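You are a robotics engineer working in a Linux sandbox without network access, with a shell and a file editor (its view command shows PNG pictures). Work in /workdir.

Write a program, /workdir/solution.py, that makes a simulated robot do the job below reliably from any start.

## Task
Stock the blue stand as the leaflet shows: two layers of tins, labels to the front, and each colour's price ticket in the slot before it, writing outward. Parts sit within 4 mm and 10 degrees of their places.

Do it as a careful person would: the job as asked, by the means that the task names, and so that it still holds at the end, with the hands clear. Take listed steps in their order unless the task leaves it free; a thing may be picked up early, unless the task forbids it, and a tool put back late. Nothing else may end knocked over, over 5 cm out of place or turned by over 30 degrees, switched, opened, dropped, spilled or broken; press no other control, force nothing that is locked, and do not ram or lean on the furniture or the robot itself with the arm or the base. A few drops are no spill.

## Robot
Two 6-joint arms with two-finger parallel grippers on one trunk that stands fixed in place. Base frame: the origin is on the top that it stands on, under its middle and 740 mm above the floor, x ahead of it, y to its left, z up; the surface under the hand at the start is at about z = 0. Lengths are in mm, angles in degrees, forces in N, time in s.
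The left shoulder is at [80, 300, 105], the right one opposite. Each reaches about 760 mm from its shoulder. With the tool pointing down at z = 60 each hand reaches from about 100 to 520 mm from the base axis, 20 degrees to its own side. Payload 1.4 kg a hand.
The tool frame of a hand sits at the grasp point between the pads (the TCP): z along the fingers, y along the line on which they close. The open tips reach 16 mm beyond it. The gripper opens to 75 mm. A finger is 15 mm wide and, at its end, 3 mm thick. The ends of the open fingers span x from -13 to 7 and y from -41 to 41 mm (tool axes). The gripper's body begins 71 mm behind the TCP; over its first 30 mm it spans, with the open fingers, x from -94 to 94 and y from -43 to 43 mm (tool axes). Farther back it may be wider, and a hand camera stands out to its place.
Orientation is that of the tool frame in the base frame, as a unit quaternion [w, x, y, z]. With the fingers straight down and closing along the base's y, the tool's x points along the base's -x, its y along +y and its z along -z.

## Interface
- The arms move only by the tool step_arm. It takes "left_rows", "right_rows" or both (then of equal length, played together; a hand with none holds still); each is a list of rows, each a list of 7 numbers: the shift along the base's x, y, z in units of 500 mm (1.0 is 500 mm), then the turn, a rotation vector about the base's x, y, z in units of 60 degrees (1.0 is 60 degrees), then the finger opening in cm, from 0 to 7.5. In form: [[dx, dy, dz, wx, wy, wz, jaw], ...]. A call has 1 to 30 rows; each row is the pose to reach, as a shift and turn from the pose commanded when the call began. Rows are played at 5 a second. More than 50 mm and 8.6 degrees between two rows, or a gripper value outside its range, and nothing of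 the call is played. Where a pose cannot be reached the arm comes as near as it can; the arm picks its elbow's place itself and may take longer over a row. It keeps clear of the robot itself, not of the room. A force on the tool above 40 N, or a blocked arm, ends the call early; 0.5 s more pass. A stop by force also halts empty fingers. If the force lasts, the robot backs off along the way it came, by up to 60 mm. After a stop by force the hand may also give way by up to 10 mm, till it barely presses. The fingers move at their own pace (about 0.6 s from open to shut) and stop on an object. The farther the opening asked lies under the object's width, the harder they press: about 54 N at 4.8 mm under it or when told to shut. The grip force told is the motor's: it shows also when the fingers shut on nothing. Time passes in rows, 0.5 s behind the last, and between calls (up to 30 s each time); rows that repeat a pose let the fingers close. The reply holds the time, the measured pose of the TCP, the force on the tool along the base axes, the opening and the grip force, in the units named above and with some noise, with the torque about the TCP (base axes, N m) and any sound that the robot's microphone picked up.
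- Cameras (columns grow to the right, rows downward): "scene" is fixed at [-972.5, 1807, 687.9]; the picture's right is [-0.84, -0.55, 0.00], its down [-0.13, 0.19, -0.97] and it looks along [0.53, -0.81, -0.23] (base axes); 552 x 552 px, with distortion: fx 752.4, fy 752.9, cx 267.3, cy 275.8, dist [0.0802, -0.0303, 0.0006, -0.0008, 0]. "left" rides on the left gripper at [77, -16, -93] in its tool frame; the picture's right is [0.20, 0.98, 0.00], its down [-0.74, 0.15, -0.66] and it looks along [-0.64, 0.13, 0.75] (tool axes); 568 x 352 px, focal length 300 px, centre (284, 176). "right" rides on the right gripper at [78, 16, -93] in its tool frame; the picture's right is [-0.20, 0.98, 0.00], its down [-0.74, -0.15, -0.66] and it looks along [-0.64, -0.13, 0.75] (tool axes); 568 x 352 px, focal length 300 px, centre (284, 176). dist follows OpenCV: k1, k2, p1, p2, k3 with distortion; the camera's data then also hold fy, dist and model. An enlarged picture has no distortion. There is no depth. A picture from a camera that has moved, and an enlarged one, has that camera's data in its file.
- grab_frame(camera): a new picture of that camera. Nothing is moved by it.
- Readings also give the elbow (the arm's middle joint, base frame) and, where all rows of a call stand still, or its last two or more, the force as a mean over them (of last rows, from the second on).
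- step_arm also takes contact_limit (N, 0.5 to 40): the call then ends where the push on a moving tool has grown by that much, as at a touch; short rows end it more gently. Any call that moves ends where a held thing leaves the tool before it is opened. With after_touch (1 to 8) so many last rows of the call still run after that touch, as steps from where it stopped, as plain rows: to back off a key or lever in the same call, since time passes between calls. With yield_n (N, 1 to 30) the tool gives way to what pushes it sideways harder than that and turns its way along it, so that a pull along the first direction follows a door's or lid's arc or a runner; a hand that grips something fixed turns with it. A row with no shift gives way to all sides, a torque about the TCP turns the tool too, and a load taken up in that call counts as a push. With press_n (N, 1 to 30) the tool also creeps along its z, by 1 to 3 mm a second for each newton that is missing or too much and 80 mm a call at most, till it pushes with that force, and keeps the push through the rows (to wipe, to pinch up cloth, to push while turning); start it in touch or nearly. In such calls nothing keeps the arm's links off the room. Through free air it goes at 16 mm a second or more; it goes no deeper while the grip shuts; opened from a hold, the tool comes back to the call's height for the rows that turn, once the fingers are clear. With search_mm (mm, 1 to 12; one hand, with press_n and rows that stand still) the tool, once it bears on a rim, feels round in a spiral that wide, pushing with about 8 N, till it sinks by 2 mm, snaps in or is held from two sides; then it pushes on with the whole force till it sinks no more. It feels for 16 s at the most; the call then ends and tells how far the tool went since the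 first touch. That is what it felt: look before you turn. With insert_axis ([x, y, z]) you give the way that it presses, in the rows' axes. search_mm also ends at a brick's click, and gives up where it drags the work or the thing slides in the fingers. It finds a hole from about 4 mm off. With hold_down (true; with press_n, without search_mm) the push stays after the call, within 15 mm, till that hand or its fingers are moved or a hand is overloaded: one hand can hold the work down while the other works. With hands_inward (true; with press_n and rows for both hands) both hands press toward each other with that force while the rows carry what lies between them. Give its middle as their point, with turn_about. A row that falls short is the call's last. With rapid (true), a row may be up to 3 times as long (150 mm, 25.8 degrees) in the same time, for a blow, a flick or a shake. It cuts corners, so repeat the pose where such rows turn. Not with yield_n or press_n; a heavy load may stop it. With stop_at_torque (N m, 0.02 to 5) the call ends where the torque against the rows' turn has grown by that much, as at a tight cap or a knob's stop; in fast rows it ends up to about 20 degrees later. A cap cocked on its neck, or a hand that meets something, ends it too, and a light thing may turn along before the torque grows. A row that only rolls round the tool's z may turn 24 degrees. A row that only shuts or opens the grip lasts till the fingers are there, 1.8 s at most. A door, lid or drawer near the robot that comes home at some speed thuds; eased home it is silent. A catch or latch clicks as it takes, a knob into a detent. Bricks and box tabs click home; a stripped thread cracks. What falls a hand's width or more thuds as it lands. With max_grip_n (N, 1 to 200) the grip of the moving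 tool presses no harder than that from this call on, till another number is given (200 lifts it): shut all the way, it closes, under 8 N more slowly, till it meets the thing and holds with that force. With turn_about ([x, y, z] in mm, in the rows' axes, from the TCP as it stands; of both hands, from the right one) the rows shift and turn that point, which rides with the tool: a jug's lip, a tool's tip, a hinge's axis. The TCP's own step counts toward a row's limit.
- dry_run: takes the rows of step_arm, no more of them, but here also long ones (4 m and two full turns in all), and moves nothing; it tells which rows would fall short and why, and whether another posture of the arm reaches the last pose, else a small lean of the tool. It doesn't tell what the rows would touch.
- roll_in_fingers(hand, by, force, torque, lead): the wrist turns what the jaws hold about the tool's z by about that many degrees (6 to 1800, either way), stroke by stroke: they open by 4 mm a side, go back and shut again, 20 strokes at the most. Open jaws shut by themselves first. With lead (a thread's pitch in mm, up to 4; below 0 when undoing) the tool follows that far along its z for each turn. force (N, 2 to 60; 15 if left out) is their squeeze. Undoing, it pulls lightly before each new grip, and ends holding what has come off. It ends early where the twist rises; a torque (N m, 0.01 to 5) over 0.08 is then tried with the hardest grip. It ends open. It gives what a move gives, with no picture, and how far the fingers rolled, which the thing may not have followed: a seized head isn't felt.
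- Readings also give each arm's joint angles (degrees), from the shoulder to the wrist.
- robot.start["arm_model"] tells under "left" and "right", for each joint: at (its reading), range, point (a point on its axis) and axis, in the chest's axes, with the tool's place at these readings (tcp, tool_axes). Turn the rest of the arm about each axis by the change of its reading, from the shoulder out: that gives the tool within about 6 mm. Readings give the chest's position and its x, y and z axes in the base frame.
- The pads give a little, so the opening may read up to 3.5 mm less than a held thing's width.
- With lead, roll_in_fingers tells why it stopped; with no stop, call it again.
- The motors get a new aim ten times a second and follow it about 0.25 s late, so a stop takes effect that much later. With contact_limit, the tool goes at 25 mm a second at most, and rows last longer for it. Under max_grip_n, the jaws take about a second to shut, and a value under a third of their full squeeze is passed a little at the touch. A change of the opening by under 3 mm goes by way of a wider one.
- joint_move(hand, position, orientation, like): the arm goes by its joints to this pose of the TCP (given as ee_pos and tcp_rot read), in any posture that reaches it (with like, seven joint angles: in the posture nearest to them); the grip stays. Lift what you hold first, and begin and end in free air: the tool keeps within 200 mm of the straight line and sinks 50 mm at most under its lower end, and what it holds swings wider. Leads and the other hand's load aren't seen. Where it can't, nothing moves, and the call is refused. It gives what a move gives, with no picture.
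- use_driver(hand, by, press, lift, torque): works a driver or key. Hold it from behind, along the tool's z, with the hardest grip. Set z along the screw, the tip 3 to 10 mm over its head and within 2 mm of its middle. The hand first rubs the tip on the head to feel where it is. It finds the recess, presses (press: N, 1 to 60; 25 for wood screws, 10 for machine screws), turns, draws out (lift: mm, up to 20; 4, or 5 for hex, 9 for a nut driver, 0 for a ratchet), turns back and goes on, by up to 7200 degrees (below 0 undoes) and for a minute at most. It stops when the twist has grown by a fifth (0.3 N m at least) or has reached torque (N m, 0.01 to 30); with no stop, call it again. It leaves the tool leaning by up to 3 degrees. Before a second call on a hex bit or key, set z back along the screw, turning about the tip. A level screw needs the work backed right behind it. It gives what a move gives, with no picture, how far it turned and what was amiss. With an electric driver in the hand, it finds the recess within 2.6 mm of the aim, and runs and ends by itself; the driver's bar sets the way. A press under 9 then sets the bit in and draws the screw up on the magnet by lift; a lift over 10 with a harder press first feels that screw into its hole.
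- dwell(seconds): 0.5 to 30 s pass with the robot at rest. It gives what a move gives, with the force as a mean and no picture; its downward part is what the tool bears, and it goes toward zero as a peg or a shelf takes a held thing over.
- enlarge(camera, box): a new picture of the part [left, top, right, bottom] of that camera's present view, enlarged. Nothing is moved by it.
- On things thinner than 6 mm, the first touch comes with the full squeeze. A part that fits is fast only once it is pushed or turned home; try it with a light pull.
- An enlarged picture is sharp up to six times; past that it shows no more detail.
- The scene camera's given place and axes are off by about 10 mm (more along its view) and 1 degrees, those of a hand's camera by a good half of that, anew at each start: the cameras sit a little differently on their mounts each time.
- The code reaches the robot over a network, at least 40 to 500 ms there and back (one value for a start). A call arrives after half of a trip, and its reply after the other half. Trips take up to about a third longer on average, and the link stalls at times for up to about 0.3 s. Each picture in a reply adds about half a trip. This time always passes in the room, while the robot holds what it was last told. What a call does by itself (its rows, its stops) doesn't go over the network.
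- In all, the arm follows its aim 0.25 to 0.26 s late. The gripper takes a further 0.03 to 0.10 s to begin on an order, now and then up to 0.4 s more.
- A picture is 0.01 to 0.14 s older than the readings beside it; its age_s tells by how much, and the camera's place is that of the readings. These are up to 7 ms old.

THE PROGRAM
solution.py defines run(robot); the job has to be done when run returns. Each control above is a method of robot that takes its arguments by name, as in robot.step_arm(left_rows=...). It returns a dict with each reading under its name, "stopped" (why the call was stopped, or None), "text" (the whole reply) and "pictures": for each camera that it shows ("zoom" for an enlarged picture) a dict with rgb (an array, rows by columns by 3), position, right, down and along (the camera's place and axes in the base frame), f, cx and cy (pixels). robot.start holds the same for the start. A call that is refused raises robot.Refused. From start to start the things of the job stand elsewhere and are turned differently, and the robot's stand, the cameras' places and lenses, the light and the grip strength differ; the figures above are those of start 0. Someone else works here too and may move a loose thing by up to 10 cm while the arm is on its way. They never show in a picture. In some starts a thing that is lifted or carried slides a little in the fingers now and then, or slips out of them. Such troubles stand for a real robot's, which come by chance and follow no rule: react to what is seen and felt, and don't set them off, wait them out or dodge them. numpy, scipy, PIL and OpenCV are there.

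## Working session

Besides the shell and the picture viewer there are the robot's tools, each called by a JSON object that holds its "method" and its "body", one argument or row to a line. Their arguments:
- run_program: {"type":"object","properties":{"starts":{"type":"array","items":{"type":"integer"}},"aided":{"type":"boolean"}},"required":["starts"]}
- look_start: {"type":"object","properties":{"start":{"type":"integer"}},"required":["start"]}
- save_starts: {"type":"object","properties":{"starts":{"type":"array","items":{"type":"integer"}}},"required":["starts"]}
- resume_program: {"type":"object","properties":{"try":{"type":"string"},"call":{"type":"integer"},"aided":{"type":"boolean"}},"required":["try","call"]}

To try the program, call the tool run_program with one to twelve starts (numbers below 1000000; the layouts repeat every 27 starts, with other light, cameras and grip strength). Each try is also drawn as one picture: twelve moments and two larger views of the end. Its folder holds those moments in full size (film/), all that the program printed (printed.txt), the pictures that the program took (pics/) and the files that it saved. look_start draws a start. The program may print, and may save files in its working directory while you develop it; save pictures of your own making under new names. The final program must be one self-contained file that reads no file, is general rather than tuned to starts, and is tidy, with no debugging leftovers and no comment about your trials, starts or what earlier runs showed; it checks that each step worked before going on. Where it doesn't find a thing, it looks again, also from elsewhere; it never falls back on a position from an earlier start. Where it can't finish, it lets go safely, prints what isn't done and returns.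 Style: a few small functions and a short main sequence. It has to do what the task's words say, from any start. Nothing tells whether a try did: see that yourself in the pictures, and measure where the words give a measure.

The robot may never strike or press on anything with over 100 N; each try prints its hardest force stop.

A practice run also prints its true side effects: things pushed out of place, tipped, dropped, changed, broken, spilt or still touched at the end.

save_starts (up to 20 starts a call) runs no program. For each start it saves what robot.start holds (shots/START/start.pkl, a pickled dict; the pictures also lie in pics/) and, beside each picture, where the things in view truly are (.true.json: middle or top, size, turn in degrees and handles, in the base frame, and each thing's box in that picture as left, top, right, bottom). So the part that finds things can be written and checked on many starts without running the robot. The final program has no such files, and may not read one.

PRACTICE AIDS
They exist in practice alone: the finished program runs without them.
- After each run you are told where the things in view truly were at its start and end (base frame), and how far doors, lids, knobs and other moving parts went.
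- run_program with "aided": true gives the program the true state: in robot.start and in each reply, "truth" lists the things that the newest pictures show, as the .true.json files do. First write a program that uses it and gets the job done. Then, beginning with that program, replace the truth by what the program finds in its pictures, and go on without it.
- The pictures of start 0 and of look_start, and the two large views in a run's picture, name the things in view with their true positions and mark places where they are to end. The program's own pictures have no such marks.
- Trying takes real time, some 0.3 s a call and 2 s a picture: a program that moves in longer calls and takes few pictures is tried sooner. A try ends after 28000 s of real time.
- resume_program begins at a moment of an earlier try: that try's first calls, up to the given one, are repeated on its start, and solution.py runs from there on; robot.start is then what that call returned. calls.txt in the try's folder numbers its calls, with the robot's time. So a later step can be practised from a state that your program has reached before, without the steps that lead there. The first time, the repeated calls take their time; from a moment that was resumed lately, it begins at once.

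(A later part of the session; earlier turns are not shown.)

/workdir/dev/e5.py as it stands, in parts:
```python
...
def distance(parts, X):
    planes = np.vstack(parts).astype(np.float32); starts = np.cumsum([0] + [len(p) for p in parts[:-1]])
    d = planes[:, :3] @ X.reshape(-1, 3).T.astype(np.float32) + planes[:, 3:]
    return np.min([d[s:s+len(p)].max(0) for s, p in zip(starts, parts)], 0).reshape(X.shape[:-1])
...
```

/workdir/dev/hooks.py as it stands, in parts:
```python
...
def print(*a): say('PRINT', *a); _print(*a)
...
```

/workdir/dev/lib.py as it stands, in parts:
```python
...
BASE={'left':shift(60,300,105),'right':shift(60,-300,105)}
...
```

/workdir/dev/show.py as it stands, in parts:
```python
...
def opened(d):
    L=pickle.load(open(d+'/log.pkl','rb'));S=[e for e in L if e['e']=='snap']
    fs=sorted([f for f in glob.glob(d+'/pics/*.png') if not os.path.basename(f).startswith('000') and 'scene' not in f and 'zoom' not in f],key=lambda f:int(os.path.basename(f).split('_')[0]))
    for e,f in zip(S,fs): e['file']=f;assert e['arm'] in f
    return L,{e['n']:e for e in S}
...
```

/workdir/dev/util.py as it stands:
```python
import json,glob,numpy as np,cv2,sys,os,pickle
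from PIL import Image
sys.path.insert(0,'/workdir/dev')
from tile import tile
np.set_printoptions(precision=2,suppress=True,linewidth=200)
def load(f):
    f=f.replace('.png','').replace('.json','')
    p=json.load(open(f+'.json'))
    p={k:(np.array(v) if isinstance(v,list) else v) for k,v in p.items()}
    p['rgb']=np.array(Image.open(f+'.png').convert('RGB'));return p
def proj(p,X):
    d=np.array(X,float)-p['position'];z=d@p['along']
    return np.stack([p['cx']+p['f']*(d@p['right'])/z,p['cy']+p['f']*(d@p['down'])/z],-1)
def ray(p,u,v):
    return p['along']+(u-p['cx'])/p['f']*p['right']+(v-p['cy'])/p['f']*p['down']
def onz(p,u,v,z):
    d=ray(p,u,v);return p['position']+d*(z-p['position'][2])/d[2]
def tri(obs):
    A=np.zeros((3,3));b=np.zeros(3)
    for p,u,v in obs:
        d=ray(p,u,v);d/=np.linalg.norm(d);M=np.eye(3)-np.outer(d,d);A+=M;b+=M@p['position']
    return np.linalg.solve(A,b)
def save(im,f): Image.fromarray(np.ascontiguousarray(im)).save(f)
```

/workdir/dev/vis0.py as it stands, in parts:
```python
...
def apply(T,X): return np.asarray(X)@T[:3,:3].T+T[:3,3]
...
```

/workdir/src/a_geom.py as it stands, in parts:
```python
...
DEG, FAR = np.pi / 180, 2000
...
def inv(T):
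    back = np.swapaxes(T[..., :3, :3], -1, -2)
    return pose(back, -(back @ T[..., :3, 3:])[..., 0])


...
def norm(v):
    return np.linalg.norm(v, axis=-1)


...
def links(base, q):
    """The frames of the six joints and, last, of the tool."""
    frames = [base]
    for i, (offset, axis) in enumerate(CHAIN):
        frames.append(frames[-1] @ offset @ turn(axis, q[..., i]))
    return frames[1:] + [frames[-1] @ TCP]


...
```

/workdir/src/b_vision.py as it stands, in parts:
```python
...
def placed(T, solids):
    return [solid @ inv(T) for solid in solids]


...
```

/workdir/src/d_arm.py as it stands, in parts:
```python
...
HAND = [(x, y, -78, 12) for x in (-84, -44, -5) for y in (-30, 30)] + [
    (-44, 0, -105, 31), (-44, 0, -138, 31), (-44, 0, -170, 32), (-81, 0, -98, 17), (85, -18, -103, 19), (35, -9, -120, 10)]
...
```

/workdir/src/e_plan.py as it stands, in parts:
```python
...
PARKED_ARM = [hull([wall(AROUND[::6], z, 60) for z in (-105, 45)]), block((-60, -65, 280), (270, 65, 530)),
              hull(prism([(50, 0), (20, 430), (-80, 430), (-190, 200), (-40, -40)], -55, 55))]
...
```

```bash
cd /workdir; export OMP_NUM_THREADS=1 PYTHONPATH=$PYTHONPATH:dev; echo == 226; grep -v "miss \[\|hold \[" runs/021_start226/say.txt | sed -n '1,2p;/Ticket [gryo]/,$p' | cut -c1-170; echo == 238;  grep -v "miss \[\|hold \[" runs/021_start238/say.txt | grep -B4 -A6 -m2 "in the way" | cut -c1-170; head -2 runs/021_start238/say.txt; python3 - <<'E'
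from truth import *
np.set_printoptions(precision=1,suppress=True,linewidth=200)
L,S=opened('runs/021_start238')
for i,e in enumerate(L):
    if e['e']=='settle' and norm(e['before'])>8:
        p=L[i-1];print(p['n'],p['arm'],e['before'],p['tool'][:3,3],p['tool'][:3,2],p['tool'][:3,0],p['o'][p['arm']+'_ft_force'],p['reading']/DEG,(p['reading']-p['aims'][-1])/DEG)
E
```

```text
== 226
  85  26 bearings left [[1, 1, 1, 2], [0, 1, 0, 0]] [-248.1  350.2  102.6] [ 0.  -0.1  0.5  0.9  1.5] [-2.6  8.3 -2.9]
 168  49 bearings right [[1, 1, 2, 2], [0, 1, 1, 0]] [-254.5 -242.5  102.8] [-0.  -0.5 -0.6 -0.3 -7.2] [ 0.1 -0.5  2.5]
1170 479 take l Ticket yellow (-163.7 -161.4 26.9 y-4.5 t0.3) tilt 30 True gap 2.2
1186 489    left at (-73.6 -54.1 30.5 y-0.2 t5.1) (79, 1.0) OK 
1203 498 take l Ticket green (-153.6 -59.6 24.7 y-5.1 t0.4) tilt 15 True gap 2.0
1224 510    left at (-73.5 167.8 30.6 y0.1 t4.9) (89, 0.93) OK 
1248 519 take r Ticket red (-142.1 137.1 24.9 y-4.0 t0.3) tilt 10 True gap 2.0
1269 531    left at (-73.6 54.1 30.4 y0.1 t4.9) (79, 1.0) OK 
1279 535 take r Ticket orange (-148.7 36.3 28.6 y-5.2 t0.4) tilt 15 False gap 18.1
1290 539 take r Ticket orange (-148.4 37.1 28.6 y-4.5 t0.6) tilt 15 False gap 18.1
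1305 545    forget orange ticket at y 37, z 27 100
1305 545 take r Ticket orange (-148.4 37.8 27.4 y-3.8 t1.0) tilt 15 False gap 18.1
1312 548 search Ticket 1 views [[4, 4, 4, 4], [1, 1, 1, 1]] []
1312 548 search Tin 0 views [[4, 4, 4, 4], [1, 1, 1, 1]] []
1326 553 take r Ticket orange (-148.3 37.3 27.5 y-5.6 t0.5) tilt 15 False gap 18.2
1342 559 take r Ticket orange (-147.6 37.1 27.3 y-4.7 t1.1) tilt 15 False gap 18.2
1357 563 take r Ticket orange (-147.7 37.6 27.5 y-4.3 t0.6) tilt 15 False gap 18.2
1372 569 take r Ticket orange (-147.3 38.4 27.1 y-4.7 t0.3) tilt 15 False gap 18.2
1383 573 take r Ticket orange (-147.8 38.2 26.4 y-4.7 t0.6) tilt 15 False gap 18.2
1393 577 take r Ticket orange (-147.8 37.8 27.3 y-4.7 t0.4) tilt 15 False gap 18.2
1403 581 take r Ticket orange (-147.5 38.1 26.9 y-5.3 t0.7) tilt 15 False gap 18.2
1414 585 take r Ticket orange (-147.5 38.2 26.9 y-4.4 t0.1) tilt 15 False gap 18.2
1427 589 take r Ticket orange (-147.7 36.9 26.8 y-4.6 t0.7) tilt 15 False gap 18.2
1436 593 take r Ticket orange (-148.7 38.2 26.2 y-4.2 t0.4) tilt 15 False gap 18.2
1445 597 take r Ticket orange (-148.7 38.8 26.2 y-4.3 t0.3) tilt 15 False gap 18.2
1456 601 take r Ticket orange (-149.8 38.3 25.7 y-4.1 t0.3) tilt 15 False gap 18.2
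1456 601 PRINT stopped: the orange ticket at y -166, z 30 cannot be placed
1463 602 PRINT not done: orange ticket at y -166, z 30
1463 602 cpu 51
== 238
1024 489    left at (-2.2 281.9 47.1 y14.8 t0.1) (202, 0.9) relay 
1037 496 take l Tin red (-2.2 281.9 47.1 y14.8 t0.1) tilt 28 True gap 52.7
1059 511    left at (-2.2 83.8 149.4 y-3.2 t0.3) (94, 0.82) OK 
1072 515 take r Tin red (-133.7 -287.0 47.5 y-27.2 t0.3) tilt 0 False gap 74.5
1072 515 PRINT take: something is in the way
1080 519 take r Tin red (-133.5 -287.2 45.4 y-26.1 t0.1) tilt 0 False gap 74.5
1080 519 PRINT take: something is in the way
1087 523 take r Tin red (-133.2 -287.3 46.0 y-26.5 t0.4) tilt 0 False gap 74.5
1087 523 PRINT take: something is in the way
1095 527 take r Tin red (-133.2 -287.1 46.5 y-26.1 t0.3) tilt 0 False gap 74.5
1095 527 PRINT take: something is in the way
1102 531 take r Tin red (-133.0 -287.0 46.0 y-25.9 t0.4) tilt 0 False gap 74.5
1102 531 PRINT take: something is in the way
  86  28 bearings left [[1, 2, 1, 1], [1, 1, 0, 1]] [-238.9  350.6  100.8] [ 0.2  0.   2.7 -1.  -2.9] [-2.4 -2.1 -2. ]
 165  52 bearings right [[1, 2, 1, 1], [1, 1, 1, 1]] [-226.  -251.3  100.5] [ 0.1  0.6  5.5 -1.6 -0.9] [4.5 4.2 2.1]
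515 right [-1.   0.6 25.5] [-134.4 -286.6   95. ] [-0.  0. -1.] [-1.   0.1  0. ] [1.3, 0.1, 0.7] [-16.6 -29.2 118.   85.9   1.   -9.8] [-0.3 -0.6 -5.8  6.3 -0.2 -0.4]
519 right [ 0.5 -0.4 21.5] [-132.7 -287.7   91. ] [ 0.  0. -1.] [-1.  -0.1 -0. ] [-0.2, 0.5, 0.4] [-13.8 -29.9 119.2  84.8   1.1 -16.8] [-0.4 -0.8 -4.9  5.  -0.2 -0.6]
523 right [ 1.4  1.7 20.1] [-131.8 -285.3   89.6] [ 0.  0. -1.] [-1.  -0.1 -0. ] [-0.6, -0.4, 0.0] [-13.  -29.6 119.1  84.5   0.8 -16.4] [ 0.3 -0.5 -4.7  4.7 -0.4  0. ]
527 right [-1.2 -0.  21.6] [-134.1 -287.    91.1] [ 0.  0. -1.] [-1.  -0.1 -0. ] [0.0, -0.6, 0.7] [-13.5 -30.  119.1  85.2   1.  -16.8] [-0.6 -0.9 -4.8  5.3 -0.2 -0.4]
531 right [ 0.4  0.7 20. ] [-132.7 -286.4   89.5] [-0.  0. -1.] [-1.  -0.1  0. ] [0.7, 0.6, 0.9] [-13.1 -29.4 119.2  84.6   1.1 -16.6] [ 0.1 -0.3 -4.7  4.8 -0.1  0.2]
535 right [-0.1  0.6 21.6] [-133.3 -286.5   91.1] [ 0.  0. -1.] [-1.  -0.1 -0. ] [-3.2, -0.3, -1.9] [-13.3 -30.1 119.3  85.    1.  -16.6] [-0.2 -1.  -4.8  5.1 -0.2 -0.2]
539 right [ 1.7 -0.5 21.3] [-131.5 -287.8   90.8] [ 0. -0. -1.] [-1.  -0.1 -0. ] [-0.1, -2.3, 0.1] [-12.8 -29.5 119.1  84.6   1.6 -16.2] [ 0.3 -0.4 -5.   4.8  0.4  0.1]
543 right [-1.6  0.4 22.3] [-134.5 -286.7   91.8] [ 0.  0. -1.] [-1.  -0.1 -0. ] [0.5, -0.2, 1.7] [-13.3 -30.2 119.2  85.4   1.  -17.3] [-0.5 -1.1 -4.9  5.6 -0.3 -0.5]
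547 right [ 0.1  0.1 20.1] [-133.3 -287.1   89.6] [ 0. -0. -1.] [-1.  -0.1 -0. ] [2.3, -1.8, 1.3] [-13.  -29.8 119.4  84.6   1.2 -17.3] [-0.1 -0.7 -4.6  4.8 -0.  -0.2]
551 right [-0.5  0.5 21.6] [-133.5 -286.5   91.1] [ 0.  0. -1.] [-1.  -0.1 -0. ] [0.5, 0.0, -0.2] [-13.3 -29.9 119.   84.9   1.  -16.6] [-0.2 -1.  -4.8  5.2 -0.1 -0.2]
555 right [-1.4  1.  22.4] [-134.3 -286.1   91.9] [ 0. -0. -1.] [-1.  -0.1 -0. ] [0.5, -0.2, 1.2] [-12.8 -30.  119.1  85.4   1.3 -16.2] [ 0.2 -1.  -4.9  5.6  0.1  0.3]
559 right [ 1.4  0.2 22.1] [-131.8 -287.    91.6] [ 0. -0. -1.] [-1.  -0.1 -0. ] [-0.4, -0.4, 0.8] [-13.5 -29.9 119.   84.8   1.1 -16.6] [-0.1 -0.9 -5.   5.  -0.2 -0.1]
563 right [ 0.1 -0.  21.3] [-132.9 -287.2   90.8] [ 0. -0. -1.] [-1.  -0.1 -0. ] [-0.7, 0.8, 3.0] [-13.3 -29.9 119.3  84.8   1.3 -16.3] [-0.2 -0.9 -4.8  5.  -0.  -0.1]
567 right [-0.9  1.4 20.8] [-133.8 -285.7   90.3] [ 0. -0. -1.] [-1.  -0.1 -0. ] [-0.2, -0.3, 1.1] [-12.7 -29.9 119.4  84.9   1.4 -16.3] [ 0.4 -0.9 -4.6  5.2  0.   0.3]
571 right [-0.2 -0.5 22. ] [-133.4 -287.5   91.5] [ 0. -0. -1.] [-1.  -0.1 -0. ] [0.1, 0.7, 0.6] [-13.7 -29.9 119.   85.1   1.2 -16.7] [-0.4 -0.8 -5.   5.2 -0.  -0.3]
```

```bash
cd /workdir; export OMP_NUM_THREADS=1 PYTHONPATH=$PYTHONPATH:dev; python3 - <<'E'
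from truth import *
np.set_printoptions(precision=1,suppress=True,linewidth=200)
L,S=opened('runs/021_start226')
for e in L:
    if e['e']=='fit' and 531<e['n']<570: print(e['n'],e['shape'],e['kind'],e['prior'][:3,3],e['pose'][:3,3],round(e['ok'],2),e['q'],(inv(e['prior'])@S[e['n']]['camera'])[:3,3])
print([a for a in S[533]['truth'] if 'ticket' in a['name']] if 533 in S else list(S)[-30:])
E
python3 dev/show.py runs/021_start226 dev/a.png 2 1.4 533 537 551 -551
```

```text
533 Ticket 3 [-148.7   36.2   28.6] [-148.7   36.3   28.6] 0 (83, 0.89) [ -15.9 -118.9  165.2]
535 Ticket 3 [-148.7   36.2   28.6] [-148.4   37.1   28.6] 0.91 (85, 0.91) [ -64.  -143.4  188.6]
537 Ticket 3 [-148.3   37.    28.6] [-148.4   37.1   28.6] 0 (70, 0.9) [ -15.6 -117.6  163.6]
539 Ticket 3 [-148.3   37.    28.6] [-148.4   37.8   27.4] 1.0 (91, 1.0) [-110.9   91.6  209.5]
541 Ticket 3 [-148.5   38.    27.4] [-148.4   37.8   27.4] 0 (86, 0.96) [ -17.  -118.5  165.4]
543 Ticket 3 [-148.5   38.    27.4] [-148.4   37.8   27.4] 0 (64, 1.0) [ 38.7 -76.  224. ]
545 Ticket 3 [-148.5   38.    27.4] [-148.4   37.8   27.4] 0 (71, 0.91) [ -13.1 -154.5  156.8]
548 Ticket 3 [-152.9   29.7   29. ] [-148.3   37.3   27.5] 1.0 (90, 1.0) [-153.9 -184.3  219.4]
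551 Ticket 3 [-148.4   37.2   27.5] [-148.3   37.3   27.5] 0 (84, 0.92) [ -15.3 -117.7  161.3]
553 Ticket 3 [-148.4   37.2   27.5] [-147.6   37.1   27.3] 0.99 (89, 0.99) [-73.7  89.  193.6]
555 Ticket 3 [-147.3   37.1   27.3] [-147.6   37.1   27.3] 0 (87, 0.96) [ -17.4 -119.4  166. ]
557 Ticket 3 [-147.3   37.1   27.3] [-147.6   37.1   27.3] 0 (84, 0.92) [ -22.4 -129.4  174.5]
559 Ticket 3 [-147.3   37.1   27.3] [-147.7   37.6   27.5] 1.0 (92, 1.0) [-94.6 -36.1 215.4]
561 Ticket 3 [-147.6   37.6   27.5] [-147.7   37.6   27.5] 0 (77, 1.0) [ -16.7 -118.4  164.9]
563 Ticket 3 [-147.6   37.6   27.5] [-147.3   38.4   27.1] 0.99 (89, 0.99) [-69.1 -84.8 237.9]
565 Ticket 3 [-147.3   38.4   27.1] [-147.3   38.4   27.1] 0 (75, 0.94) [ -16.8 -118.1  164.1]
567 Ticket 3 [-147.3   38.4   27.1] [-147.3   38.4   27.1] 0 (71, 0.93) [  21.9 -226.8  161.1]
569 Ticket 3 [-147.3   38.4   27.1] [-147.8   38.2   26.4] 1.0 (89, 1.0) [-102.4  -98.2  198.1]
[{'name': 'price ticket', 'centre': [237.0, 118.0, 31.0], 'size': [66.0, 3.0, 46.0], 'yaw': -90.0, 'tilt': 5, 'foot_top_z': [8.0, 54.0]}, {'name': 'price ticket', 'centre': [236.0, 4.0, 31.0], 'size': [66.0, 3.0, 46.0], 'yaw': -90.0, 'tilt': 5, 'foot_top_z': [8.0, 54.0]}, {'name': 'price ticket', 'centre': [236.0, -105.0, 31.0], 'size': [66.0, 3.0, 46.0], 'yaw': -90.0, 'tilt': 5, 'foot_top_z': [8.0, 54.0]}]
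```

View /workdir/dev/a.png

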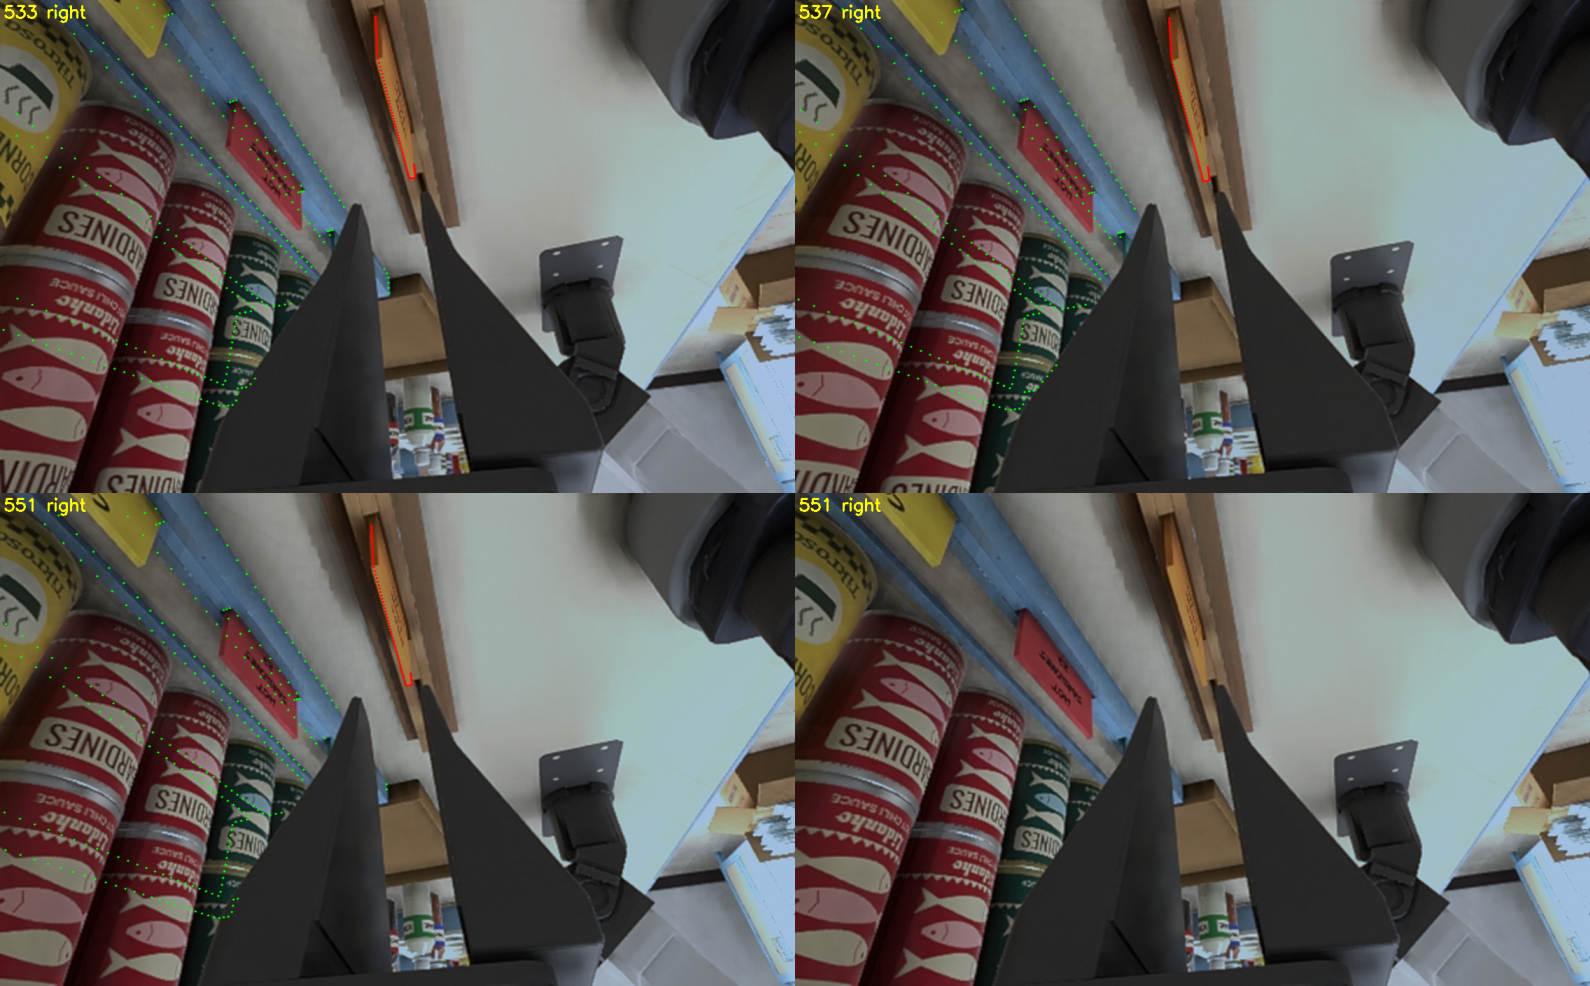

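```bash
cd /workdir; export OMP_NUM_THREADS=1 PYTHONPATH=$PYTHONPATH:dev; cat > dev/g2.py <<'E'
from lib import *
np.set_printoptions(precision=1,suppress=True,linewidth=200)
R=[]
for d in sorted(glob.glob('runs/02*')+glob.glob('runs/019*')):
    try: L=pickle.load(open(d+'/log.pkl','rb'))
    except Exception: continue
    for e in L:
        if e['e']=='play':
            b=BASE[e['arm']];A=links(b,e['aims'][-1])[-1];T=links(b,e['reading'])[-1];side=1 if e['arm']=='left' else -1
            h=np.array(HAND)*[1,side,1,1];dist=distance(placed(b,PARKED_ARM[:1]),apply(A,h[:,:3]))-h[:,3]
            R.append((dist.min(),dist.argmin(),norm((A-T)[:3,3]),d[5:],e['n'],e['arm'][0],(A-b)[:3,3],A[:3,2],A[:3,0],e['aims'][-1]/DEG,norm(e['o'][e['arm']+'_ft_force']),e['load']))
print(len(R));last=None
for r in sorted(R,key=lambda r:r[0])[:60]:
    if last==(r[3],r[1]): continue
    last=r[3],r[1];print('%.0f #%d miss %.0f'%r[:3],*r[3:10])
print();seen=set()
for r in R:
    if r[2]>9+5*r[11] and (r[3],r[5],r[1]) not in seen: seen.add((r[3],r[5],r[1]));print('%.0f #%d miss %.0f'%r[:3],*r[3:10],'F %.0f'%r[10],r[11])
E
python3 dev/g2.py | cut -c1-190 | head -90
```

```text
16339
-4 #10 miss 23 021_start244 746 r [ 84.7  47.1 -53.3] [ 0.   0.1 -1. ] [-0.1 -1.  -0.1] [ 36.7 -38.8 132.1  81.8  -6.3 -45.3]
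-4 #10 miss 27 021_start238 515 r [115.3 -44.8 -34.1] [ 0.1 -0.  -1. ] [-1.   0.1 -0.1] [-16.3 -28.6 123.8  79.6   1.2  -9.5]
2 #4 miss 4 021_start232 576 r [ 95.3  -6.7 -52.1] [-0.1  0.2 -1. ] [-0.1 -1.  -0.2] [  0.5 -36.6 130.9  89.1 -12.3 -84.3]
5 #4 miss 1 019_start114 517 r [ 91.   62.7 -51. ] [-0.   0.3 -0.9] [-0.  -0.9 -0.3] [ 27.4 -41.4 132.4  80.9 -17.4 -58.9]
5 #10 miss 1 020_start198 637 r [ 88.2  52.9 -51.9] [-0.   0.1 -1. ] [-0.  -1.  -0.1] [ 36.6 -35.3 130.5  82.1  -8.2 -50.6]
5 #4 miss 1 019_start114 518 r [ 91.3  63.1 -50.6] [-0.   0.3 -0.9] [-0.  -0.9 -0.3] [ 27.4 -41.3 132.3  80.9 -17.5 -59. ]
5 #10 miss 1 019_start117 607 r [ 88.5  52.4 -52.2] [-0.   0.1 -1. ] [-0.1 -1.  -0.1] [ 36.3 -35.1 130.5  82.   -8.1 -50.6]
5 #10 miss 2 020_start198 636 r [ 88.3  53.  -52.2] [-0.   0.1 -1. ] [-0.1 -1.  -0.1] [ 36.3 -35.2 130.5  82.   -8.3 -50.8]
5 #10 miss 2 019_start117 606 r [ 88.6  52.9 -52.4] [-0.   0.1 -1. ] [-0.1 -1.  -0.1] [ 36.2 -35.1 130.5  81.9  -8.3 -50.8]
6 #4 miss 1 021_start222 574 r [ 91.1  64.8 -53.1] [-0.   0.3 -0.9] [-0.  -0.9 -0.3] [ 28.4 -41.3 132.8  80.  -17.3 -58.3]
6 #10 miss 7 020_start207 559 l [153.2 -22.3 -67.4] [-0.1  0.  -1. ] [-1.   0.3  0.1] [-10.4  -4.9 117.8  74.7  -0.9   4.2]
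7 #5 miss 1 019_start114 501 r [ 88.1 -48.6 -50.4] [-0.  -0.1 -1. ] [ 0.   1.  -0.1] [-39.9 -34.2 130.   83.3   5.2  51.5]
7 #5 miss 7 021_start222 555 r [ 87.5 -49.3 -51.1] [-0.  -0.1 -1. ] [ 0.   1.  -0.1] [-40.3 -34.3 130.2  83.1   5.2  51. ]
7 #5 miss 1 019_start114 502 r [ 88.5 -48.1 -50.9] [-0.1 -0.1 -1. ] [ 0.   1.  -0.1] [-39.7 -33.8 130.   83.2   5.1  51.6]
7 #10 miss 6 020_start207 557 l [155.1 -22.6 -68. ] [-0.1  0.  -1. ] [-1.   0.3  0.1] [-10.5  -4.9 117.8  74.2  -0.9   4.5]
7 #5 miss 1 021_start222 558 r [ 87.8 -50.2 -50.7] [-0.  -0.1 -1. ] [ 0.   1.  -0.1] [-40.2 -34.2 130.1  83.1   5.5  51.3]
7 #10 miss 7 020_start207 556 l [154.9 -23.6 -68. ] [-0.1  0.  -1. ] [-1.   0.3  0.1] [-10.4  -4.9 117.8  74.2  -0.6   4.2]
7 #4 miss 1 021_start222 575 r [ 91.9  65.7 -53.6] [-0.   0.3 -0.9] [-0.  -0.9 -0.3] [ 29.  -41.2 132.9  79.5 -17.  -57.7]
7 #10 miss 7 020_start207 560 l [155.5 -24.5 -65.6] [-0.1  0.  -1. ] [-1.   0.3  0.1] [-10.3  -5.3 117.5  74.6  -0.1   4.4]
8 #10 miss 1 020_start191 564 r [ 91.6  29.8 -53. ] [-0.1 -0.3 -0.9] [-0.1 -0.9  0.3] [ 48.9 -15.8 127.2  84.5   9.4 -31. ]
9 #10 miss 1 021_start240 505 l [ 136.2 -127.3   17.1] [ 0.4 -0.2 -0.9] [-0.7  0.6 -0.4] [-48.1 -32.8 115.6  73.   -8.2  -9.7]
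9 #10 miss 2 021_start242 166 r [ 121.3 -119.8   19.1] [ 0.4 -0.1 -0.9] [-0.9  0.1 -0.4] [-52.4 -34.8 115.5  79.8 -18.2 -43.7]
10 #10 miss 1 020_start191 565 r [ 92.8  28.7 -51.1] [-0.1 -0.3 -0.9] [-0.1 -0.9  0.3] [ 48.7 -15.8 126.9  84.9   9.8 -31.3]
11 #10 miss 1 021_start232 596 r [103.6  81.2 -54.4] [-0.1  0.2 -1. ] [-0.1 -1.  -0.2] [ 35.1 -29.9 128.6  76.  -13.6 -49.1]
11 #10 miss 2 019_start117 622 r [ 91.5 150.5 -50.7] [-0.   0.1 -1. ] [-0.1 -1.  -0.1] [ 60.  -16.6 120.2  70.3  -5.4 -26.5]
11 #10 miss 2 021_start235 561 l [164.8 -55.6 -36.6] [ 0.2 -0.3 -0.9] [-0.6  0.7 -0.3] [-13.9 -27.1 123.6  69.9  13.9  37.1]
11 #10 miss 2 020_start214 442 r [168.1  45.2  17.5] [ 0.2  0.4 -0.9] [-0.6 -0.7 -0.5] [  2.4 -31.3 114.4  80.6 -23.5 -44.4]
12 #10 miss 2 019_start117 621 r [ 91.6 151.  -51. ] [-0.   0.1 -1. ] [-0.1 -1.  -0.1] [ 60.  -16.6 120.3  70.1  -5.4 -26.6]
12 #10 miss 1 020_start198 653 r [ 92.5 150.7 -50.9] [-0.   0.1 -1. ] [-0.1 -1.  -0.1] [ 59.8 -16.5 120.2  70.2  -5.4 -26.8]
12 #10 miss 1 021_start235 562 l [165.3 -55.6 -36.7] [ 0.2 -0.3 -0.9] [-0.6  0.7 -0.3] [-14.  -26.7 123.4  69.9  13.9  37.1]
13 #10 miss 2 020_start189 521 l [147.9 -39.7  18.1] [ 0.2 -0.4 -0.9] [-0.5  0.8 -0.5] [ -4.  -37.1 116.4  84.5  21.7  52.4]
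13 #10 miss 2 020_start198 652 r [ 93.3 150.8 -50.8] [-0.   0.1 -1. ] [-0.  -1.  -0.1] [ 59.7 -16.6 120.2  70.1  -5.3 -27.3]
13 #10 miss 2 020_start192 119 r [167.2 -16.5 -36.9] [ 0.5  0.4 -0.8] [-0.7 -0.4 -0.6] [-24.9 -37.3 130.8  68.7 -31.  -53.2]
13 #10 miss 1 021_start226 431 l [176.9 -70.6 -32.4] [ 0.2 -0.3 -0.9] [-0.6  0.7 -0.3] [-18.5 -25.9 122.3  66.5  11.4  30.7]
13 #10 miss 3 020_start192 118 r [167.4 -15.9 -37.6] [ 0.5  0.4 -0.8] [-0.7 -0.4 -0.6] [-25.1 -36.8 130.8  68.7 -31.5 -53.5]
13 #4 miss 1 020_start207 674 r [105.2  51.3 -49.6] [ 0.   0.2 -1. ] [-0.  -1.  -0.2] [ 33.9 -36.3 130.3  79.9  -6.8 -55.1]

324 #10 miss 15 019_start108 149 l [ 237.5 -483.9    4.5] [ 0.2 -0.6 -0.8] [-0.2  0.8 -0.6] [-63.7  37.3  49.5  56.8   2.6   8. ] F 4 1.0
275 #8 miss 17 019_start109 285 l [ 236.4 -320.4   87.9] [ 0.5  0.  -0.9] [-0.9  0.  -0.5] [-59.2  22.2  49.   93.9 -25.6 -55.8] F 11 1.0
283 #5 miss 38 019_start109 327 r [236.1 333.3  -2.9] [ 0.6 -0.1 -0.8] [-0.8  0.2 -0.6] [63.2 21.3 72.5 74.1 34.7 72.6] F 13 1.0
284 #8 miss 35 019_start109 331 r [237.4 332.3  -1.8] [ 0.6 -0.1 -0.8] [-0.8  0.2 -0.6] [62.2 21.3 71.9 74.5 33.  72. ] F 14 1.0
246 #10 miss 19 019_start109 356 r [236.1  -2.  399.3] [ 1. -0.  0.] [ 0.  0. -1.] [  0.1 -35.7  66.2  56.7   1.5   2.5] F 7 1.0
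244 #10 miss 18 019_start111 488 l [295.2 -88.9 316.5] [ 0.8 -0.5 -0.4] [ 0.4  0.9 -0.4] [-17.1 -24.7  69.   67.6  13.6  72.5] F 6 1.0
123 #2 miss 12 019_start117 539 r [ 197.7 -130.8   69.6] [ 0.3  0.2 -0.9] [-0.5 -0.8 -0.3] [-37.3 -12.2  89.5  96.9 -20.  -92. ] F 2 0.0
435 #8 miss 10 019_start121 114 r [229.3 606.1  80. ] [-0.1  0.9 -0.3] [-1.  -0.1  0.1] [ 57.4  49.5  42.1  23.7 -36.5  80. ] F 9 0.0
391 #10 miss 16 019_start121 165 l [ 240.8 -553.8   18.4] [ 0.2 -0.7 -0.7] [-0.3  0.6 -0.7] [-64.9  51.   26.2  59.4   5.5  -1.3] F 9 1.0
263 #1 miss 213 019_start133 87 r [395.8 154.  269. ] [ 0.7 -0.  -0.7] [-0.1  1.  -0.1] [22.5 15.8 24.4 97.4 17.7 97.6] F 0 0.0
263 #10 miss 208 019_start133 316 r [227.9 408.5  88.4] [ 0.1  0.4 -0.9] [-0.2 -0.9 -0.4] [ 59.3  38.5  23.5  93.7  -8.9 -17.7] F 6 0.0
271 #10 miss 16 020_start189 510 r [240.4  88.9 367.3] [ 0.8  0.6 -0.2] [ 0.4 -0.8 -0.5] [ 13.8 -28.   59.   74.4 -23.3 -64.8] F 8 1.0
277 #10 miss 17 020_start191 515 r [288.   52.1 365.4] [ 0.9  0.4 -0.2] [ 0.2 -0.9 -0.4] [ 14.5 -25.   61.8  67.3  -6.4 -67.4] F 4 1.0
316 #10 miss 15 020_start192 125 r [231.5 476.9   3.6] [ 0.2  0.6 -0.8] [-0.3 -0.7 -0.6] [62.4 35.6 52.3 56.4 -6.5 -3.9] F 12 1.0
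177 #10 miss 20 020_start192 297 l [ 224.5 -289.5   90.9] [ 0.1 -0.4 -0.9] [-0.2  0.9 -0.4] [-50.1  11.3  62.4  84.7  11.5  27.1] F 1 0.0
249 #10 miss 492 020_start194 251 l [ 222.5 -396.2   96.1] [ 0.1 -0.4 -0.9] [-0.2  0.9 -0.4] [-60.   33.   30.9  91.    6.7  18.3] F 2 0.0
169 #10 miss 9 020_start194 797 r [170.1 297.7 -42.4] [ 0.1  0.1 -1. ] [-0.  -1.  -0.1] [ 63.6  19.5  81.5  72.7   0.6 -24.6] F 8 0.0
262 #8 miss 291 020_start195 206 l [ 227.6 -317.3   85.5] [ 0.4 -0.  -0.9] [-0.9 -0.1 -0.4] [-57.8  17.2  56.2  89.2 -20.6 -57.6] F 1 0.0
100 #10 miss 265 020_start195 500 r [184.4 175.8  94.4] [ 0.2  0.3 -0.9] [-0.6 -0.7 -0.3] [42.9 -9.3 81.9 88.4 -2.8 -6.2] F 1 0.0
110 #3 miss 128 020_start198 140 r [224.2  13.2  81.2] [ 0.2 -0.3 -0.9] [-0.1  0.9 -0.3] [  7.6 -15.9  89.8  98.1  20.3  89.7] F 2 0.0
341 #10 miss 24 020_start198 176 l [ 257.5 -488.4   69.8] [ 0.1 -0.6 -0.8] [ 0.1  0.8 -0.6] [-61.3  41.5  28.7  71.3   9.9  27.7] F 5 1.0
185 #10 miss 37 020_start200 292 r [226.1 283.5  88.2] [ 0.1  0.3 -1. ] [-0.1 -1.  -0.3] [ 52.   18.2  53.   94.8  -6.3 -30.4] F 1 0.0
162 #10 miss 46 020_start200 328 l [ 222.7 -283.    -0.9] [ 0.1 -0.5 -0.8] [-0.3  0.8 -0.5] [-46.7   3.1  94.9  54.2  16.5  20.8] F 16 1.0
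272 #10 miss 13 020_start202 138 l [ 246.1 -396.8  -43.7] [ 0.  -0.6 -0.8] [ 0.   0.8 -0.6] [-55.   25.3  77.5  47.1  16.5  30.3] F 4 0.0
324 #10 miss 15 020_start204 223 r [216.5 493.2  95.6] [ 0.2  0.6 -0.7] [-0.2 -0.7 -0.7] [65.3 36.2 32.7 69.4 -5.3 -7.3] F 3 1.0
352 #8 miss 15 020_start204 379 r [292.6 448.   92.6] [ 0.5  0.4 -0.7] [-0.7 -0.2 -0.6] [59.  35.8 33.8 71.1 15.1 33.5] F 3 1.0
181 #10 miss 48 020_start207 528 r [185.3 337.3 103.5] [ 0.1  0.5 -0.9] [-0.1 -0.9 -0.5] [ 59.5  10.   62.7  79.   -9.4 -21. ] F 1 0.0
84 #10 miss 17 020_start207 561 l [152.9 -21.6  40. ] [-0.1  0.  -1. ] [-1.   0.3  0.1] [-10.  -12.9  98.4  98.   -0.6   4.7] F 2 1.0
289 #1 miss 15 020_start207 588 l [ 417.9 -120.9  -21.4] [ 0.1 -0.7 -0.7] [ 0.2 -0.6  0.7] [  4.5  33.8  76.7  70.2  48.2 -97.7] F 3 1.0
255 #10 miss 389 020_start214 93 r [232.8 317.2  85.8] [ 0.4  0.1 -0.9] [-0.9 -0.1 -0.4] [56.7 17.6 55.7 87.2 17.6 45. ] F 1 0.0
103 #10 miss 206 020_start214 395 l [ 182.8 -180.4   93.3] [-0.  -0.4 -0.9] [ 0.   0.9 -0.4] [-41.5  -7.1  79.9  93.8  16.   48.9] F 2 0.0
320 #10 miss 15 021_start216 136 l [ 235.8 -484.1    1.1] [ 0.1 -0.6 -0.8] [-0.1  0.8 -0.6] [-62.3  36.7  51.6  55.5  10.4  18.9] F 3 1.0
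229 #4 miss 17 021_start216 354 r [386.6 -14.  274.9] [ 0.9  0.3 -0.4] [ 0.1 -0.9 -0.5] [ -7.1 -13.7  71.9  55.9 -25.  -66.8] F 2 1.0
315 #10 miss 15 021_start219 130 r [231.6 476.3   1.7] [ 0.2  0.6 -0.8] [-0.3 -0.7 -0.6] [62.5 35.2 53.4 55.5 -6.3 -4.7] F 8 1.0
321 #10 miss 15 021_start219 430 l [ 295.3 -109.8  409. ] [ 0.8 -0.5 -0.2] [ 0.4  0.8 -0.4] [-23.7 -13.8  42.8  73.8   8.   70.6] F 11 1.0
228 #4 miss 17 021_start222 513 r [285.9 -12.1 279.8] [ 0.9  0.2 -0.4] [ 0.2 -1.  -0.1] [ -4.7 -33.7  82.8  66.9 -18.6 -93.6] F 2 1.0
320 #10 miss 17 021_start226 123 l [ 227.3 -486.8    8.9] [ 0.1 -0.6 -0.8] [-0.2  0.8 -0.6] [-62.7  35.1  53.   54.1  10.8  12.7] F 9 1.0
249 #10 miss 16 021_start226 401 r [342.5  62.6 299.4] [ 0.9 -0.1 -0.4] [-0.1  0.9 -0.5] [ 13.5 -17.9  67.7  64.4  20.2  68.3] F 8 1.0
389 #10 miss 15 021_start229 136 l [ 239.2 -552.9   11. ] [ 0.2 -0.7 -0.7] [-0.3  0.7 -0.7] [-64.8  52.4  24.6  61.    6.7   0.6] F 4 1.0
318 #10 miss 17 021_start235 169 l [ 234.9 -478.9    2. ] [ 0.2 -0.6 -0.8] [-0.3  0.8 -0.6] [-62.5  36.   52.3  55.6   6.    6.2] F 3 1.0
116 #2 miss 14 021_start235 288 l [230.  -12.9  73.4] [ 0.1 -0.4 -0.9] [ 0.2  0.9 -0.4] [  2.  -13.9  90.   98.9  21.7  99. ] F 1 0.0
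209 #3 miss 14 021_start238 448 r [365.7  17.3 215.9] [ 0.8 -0.4 -0.5] [-0.   0.7 -0.7] [ 12.6 -13.3  76.7  62.9  34.8  63.3] F 3 1.0
-4 #10 miss 27 021_start238 515 r [115.3 -44.8 -34.1] [ 0.1 -0.  -1. ] [-1.   0.1 -0.1] [-16.3 -28.6 123.8  79.6   1.2  -9.5] F 1 0.0
314 #10 miss 16 021_start242 133 l [ 236.7 -476.4    1.8] [ 0.1 -0.6 -0.8] [-0.1  0.8 -0.6] [-61.2  36.9  50.5  58.1  12.3  17.9] F 3 1.0
169 #10 miss 11 021_start244 78 l [262.4  76.8  72.2] [ 0.1 -0.1 -1. ] [-0.5  0.9 -0.1] [11.9  1.8 76.1 99.3  7.  71.3] F 4 0.0
-4 #10 miss 23 021_start244 746 r [ 84.7  47.1 -53.3] [ 0.   0.1 -1. ] [-0.1 -1.  -0.1] [ 36.7 -38.8 132.1  81.8  -6.3 -45.3] F 1 0.0
236 #5 miss 15 021_start247 434 r [337.4  93.3 269.7] [ 0.8  0.  -0.6] [-0.3  0.9 -0.3] [ 13.1 -12.1  61.7  75.5   9.3  73. ] F 6 1.0
331 #10 miss 9 021_start247 592 l [  78.5 -533.6  -32. ] [-0.1 -0.7 -0.7] [ 0.1  0.7 -0.7] [-78.7  33.6  66.5  39.   14.   16.8] F 3 0.0
```

```bash
cd /workdir; for s in 216 247; do echo == $s; grep -B22 -A1 -m1 "does not go" runs/021_start$s/say.txt | cut -c1-150; grep "Ticket [gryo]\|PRINT\|left at (-7" runs/021_start$s/say.txt | cut -c1-120;  done
```

```text
== 216
1167 530    hold [-0.   0.  -0.2  0.4  0.   0.2] (100, 1.0) touch [-0.7  0.4  0.2]
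1171 532       miss [ 0.6  0.  -6.3] F [1.4, 1.2, 5.2]
1175 534       miss [ 1.  -0.5 -6. ] F [0.7, 1.8, 5.1]
1178 536       miss [ 0.2 -0.4 -6.3] F [0.8, -0.4, 2.5]
1182 538       miss [-0.1  0.8 -6.3] F [0.0, 0.3, 4.7]
1185 540       miss [-0.1  0.9 -6.2] F [0.9, 0.6, 4.1]
1189 542       miss [-0.1 -0.3 -6.1] F [0.2, 1.4, 3.6]
1192 544       miss [-0.2  1.3 -8.3] F [0.2, 0.2, 1.0]
1194 545       miss [ 0.3  1.1 -0.9] F [0.2, -0.3, -0.1]
1197 548    left at (-73.5 53.9 30.5 y0.1 t5.0) (79, 1.0) OK 
1208 554    hold [ 0.6 -0.7 -0.  -1.   0.1 -0.4] (99, 0.99) touch [0.1 0.1 0.2]
1208 554 take r Ticket yellow (-126.2 -107.8 24.5 y17.3 t0.4) tilt 15 True gap 2.0
1213 556    hold [ 0.  -0.1 -0.2 -0.5  0.  -0. ] (100, 0.99) touch [-0.5  0.1  0.1]
1216 558    hold [ 0.1  0.2 -0.3  0.3 -0.1 -0. ] (92, 0.92) touch [-0.4  0.1  0.3]
1220 560       miss [ 0.8 -0.6 -6.6] F [0.1, 1.7, 5.3]
1223 562       miss [ 0.3  0.8 -6.8] F [-0.5, 1.1, 4.8]
1227 564       miss [-0.6 -0.4 -6.8] F [-0.3, -1.3, 4.8]
1230 566       miss [ 1.   0.5 -6.8] F [1.5, -0.5, 5.1]
1234 568       miss [ 0.5  0.2 -7. ] F [-0.1, -0.1, 4.9]
1237 570       miss [ 0.2  0.3 -6.9] F [0.6, 0.4, 3.1]
1241 572       miss [-0.5 -0.5 -7. ] F [-2.6, -1.5, 5.0]
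1244 574       miss [-0.3 -0.7 -6.9] F [0.2, 0.4, 4.5]
1244 574 PRINT leave: the ticket does not go into its slot
1248 577    hold [-0.1  0.  -0.1 -0.5  0.1 -0. ] (100, 0.99) touch [-0.3 -0.  -0.2]
1162 526 take r Ticket red (-217.2 177.4 25.2 y19.0 t0.4) tilt 15 True gap 1.9
1197 548    left at (-73.5 53.9 30.5 y0.1 t5.0) (79, 1.0) OK 
1208 554 take r Ticket yellow (-126.2 -107.8 24.5 y17.3 t0.4) tilt 15 True gap 2.0
1244 574 PRINT leave: the ticket does not go into its slot
1279 595 PRINT leave: the ticket does not go into its slot
1296 606    left at (-71.6 -57.6 30.5 y-0.2 t1.1) (96, 1.0) OK 
1306 612 take r Ticket green (-151.9 -10.7 26.0 y18.5 t0.1) tilt 15 True gap 2.1
1337 631    left at (-73.6 165.3 30.6 y-0.1 t5.1) (79, 1.0) OK 
1347 637 take r Ticket orange (-184.8 84.4 26.8 y16.8 t0.6) tilt 15 True gap 1.9
1370 651    left at (-73.6 -167.7 30.6 y-0.0 t4.6) (79, 1.0) OK 
== 247
 960 483       miss [-0.6 -0.4 -0. ] F [1.7, -0.4, 1.6]
 963 486    left at (-0.3 83.5 148.9 y-2.2 t0.4) (92, 0.77) OK 
 981 493    hold [ -1.    0.2 -31.9   0.4   0.5   2. ] (148, 0.87) touch [ 0.4 -0.5  0.1]
 981 493 take r Tin red (14.5 -288.0 50.4 y-27.3 t0.5) tilt 28 True gap 52.5
 989 496    hold [ 0.9  0.2 -0.1  0.1 -1.1 -1.5] (141, 0.82) touch [0. 0. 0.]
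 991 498    hold [-0.3  0.3 -0.2  0.1  0.4  0.5] (118, 0.84) touch [0. 0. 0.]
 995 500       miss [-0.   1.5 -0.5] F [1.0, 0.2, 1.2]
 998 502       miss [-0.5  0.1 -0.8] F [1.4, 1.8, 3.0]
1001 505    left at (-1.5 25.9 149.5 y1.0 t0.5) (96, 0.82) OK 
1032 515 inspect 4 views [[1.1], [0.6], [1.0], [1.0], [0.6], [1.4], [0.2], [0.8]]
1045 522    hold [-0.1 -0.7  0.6 -0.3  0.3  0.2] (42, 1.0) touch [0. 0. 0.]
1045 522 take l Ticket yellow (-164.0 -195.9 26.4 y-8.5 t0.2) tilt 40 True gap 1.9
1048 524    hold [ 0.1 -0.2 -0.  -0.5 -0.   0.1] (42, 1.0) touch [-1.   0.1 -0.2]
1050 526    hold [ 0.1 -0.2  0.  -0.3 -0.2  0.1] (42, 1.0) touch [-0.7 -0.5 -0.5]
1054 528       miss [ 0.4 -2.  -5.5] F [0.3, 0.7, 3.8]
1057 530       miss [-1.2 -0.9 -5.2] F [0.2, 0.1, 2.5]
1061 532       miss [-1.6 -0.2 -5.3] F [0.9, -0.3, 2.4]
1064 534       miss [ 0.1 -1.8 -5.7] F [0.1, -0.3, 3.9]
1067 536       miss [-1.6  0.4 -5.4] F [0.5, -1.0, 2.1]
1070 538       miss [ 1.3 -1.  -5.5] F [1.6, -2.9, 2.2]
1073 540       miss [-0.9 -1.5 -5.4] F [1.4, -0.7, 5.0]
1077 542       miss [ 0.9  0.  -5.7] F [0.1, 0.4, 2.7]
1077 542 PRINT leave: the ticket does not go into its slot
1080 545    hold [ 0.1 -0.2 -0.  -0.6  0.1  0.1] (43, 1.0) touch [ 0.4  0.3 -0.4]
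1045 522 take l Ticket yellow (-164.0 -195.9 26.4 y-8.5 t0.2) tilt 40 True gap 1.9
1077 542 PRINT leave: the ticket does not go into its slot
1109 563 PRINT leave: the ticket does not go into its slot
1142 584 PRINT leave: the ticket does not go into its slot
1177 606 PRINT leave: the ticket does not go into its slot
1259 641 take l Ticket yellow (-164.8 -196.1 27.1 y-9.3 t0.0) tilt 40 True gap 1.9
1277 653    left at (-73.4 -54.3 30.5 y0.0 t4.8) (78, 1.0) OK 
1286 659 take l Ticket green (-149.5 -97.4 27.2 y-8.6 t0.3) tilt 15 True gap 2.1
1307 673    left at (-73.7 166.7 30.8 y0.0 t5.1) (81, 1.0) OK 
1326 681 take r Ticket orange (-134.2 1.4 27.4 y-8.7 t0.2) tilt 15 True gap 1.8
1339 691    left at (-71.5 -167.2 30.8 y-0.1 t0.8) (96, 1.0) OK 
1350 697 take r Ticket red (-118.4 100.8 26.4 y-9.1 t0.1) tilt 5 True gap 2.0
1363 707    left at (-73.8 54.6 30.6 y0.0 t5.1) (80, 1.0) OK 
```

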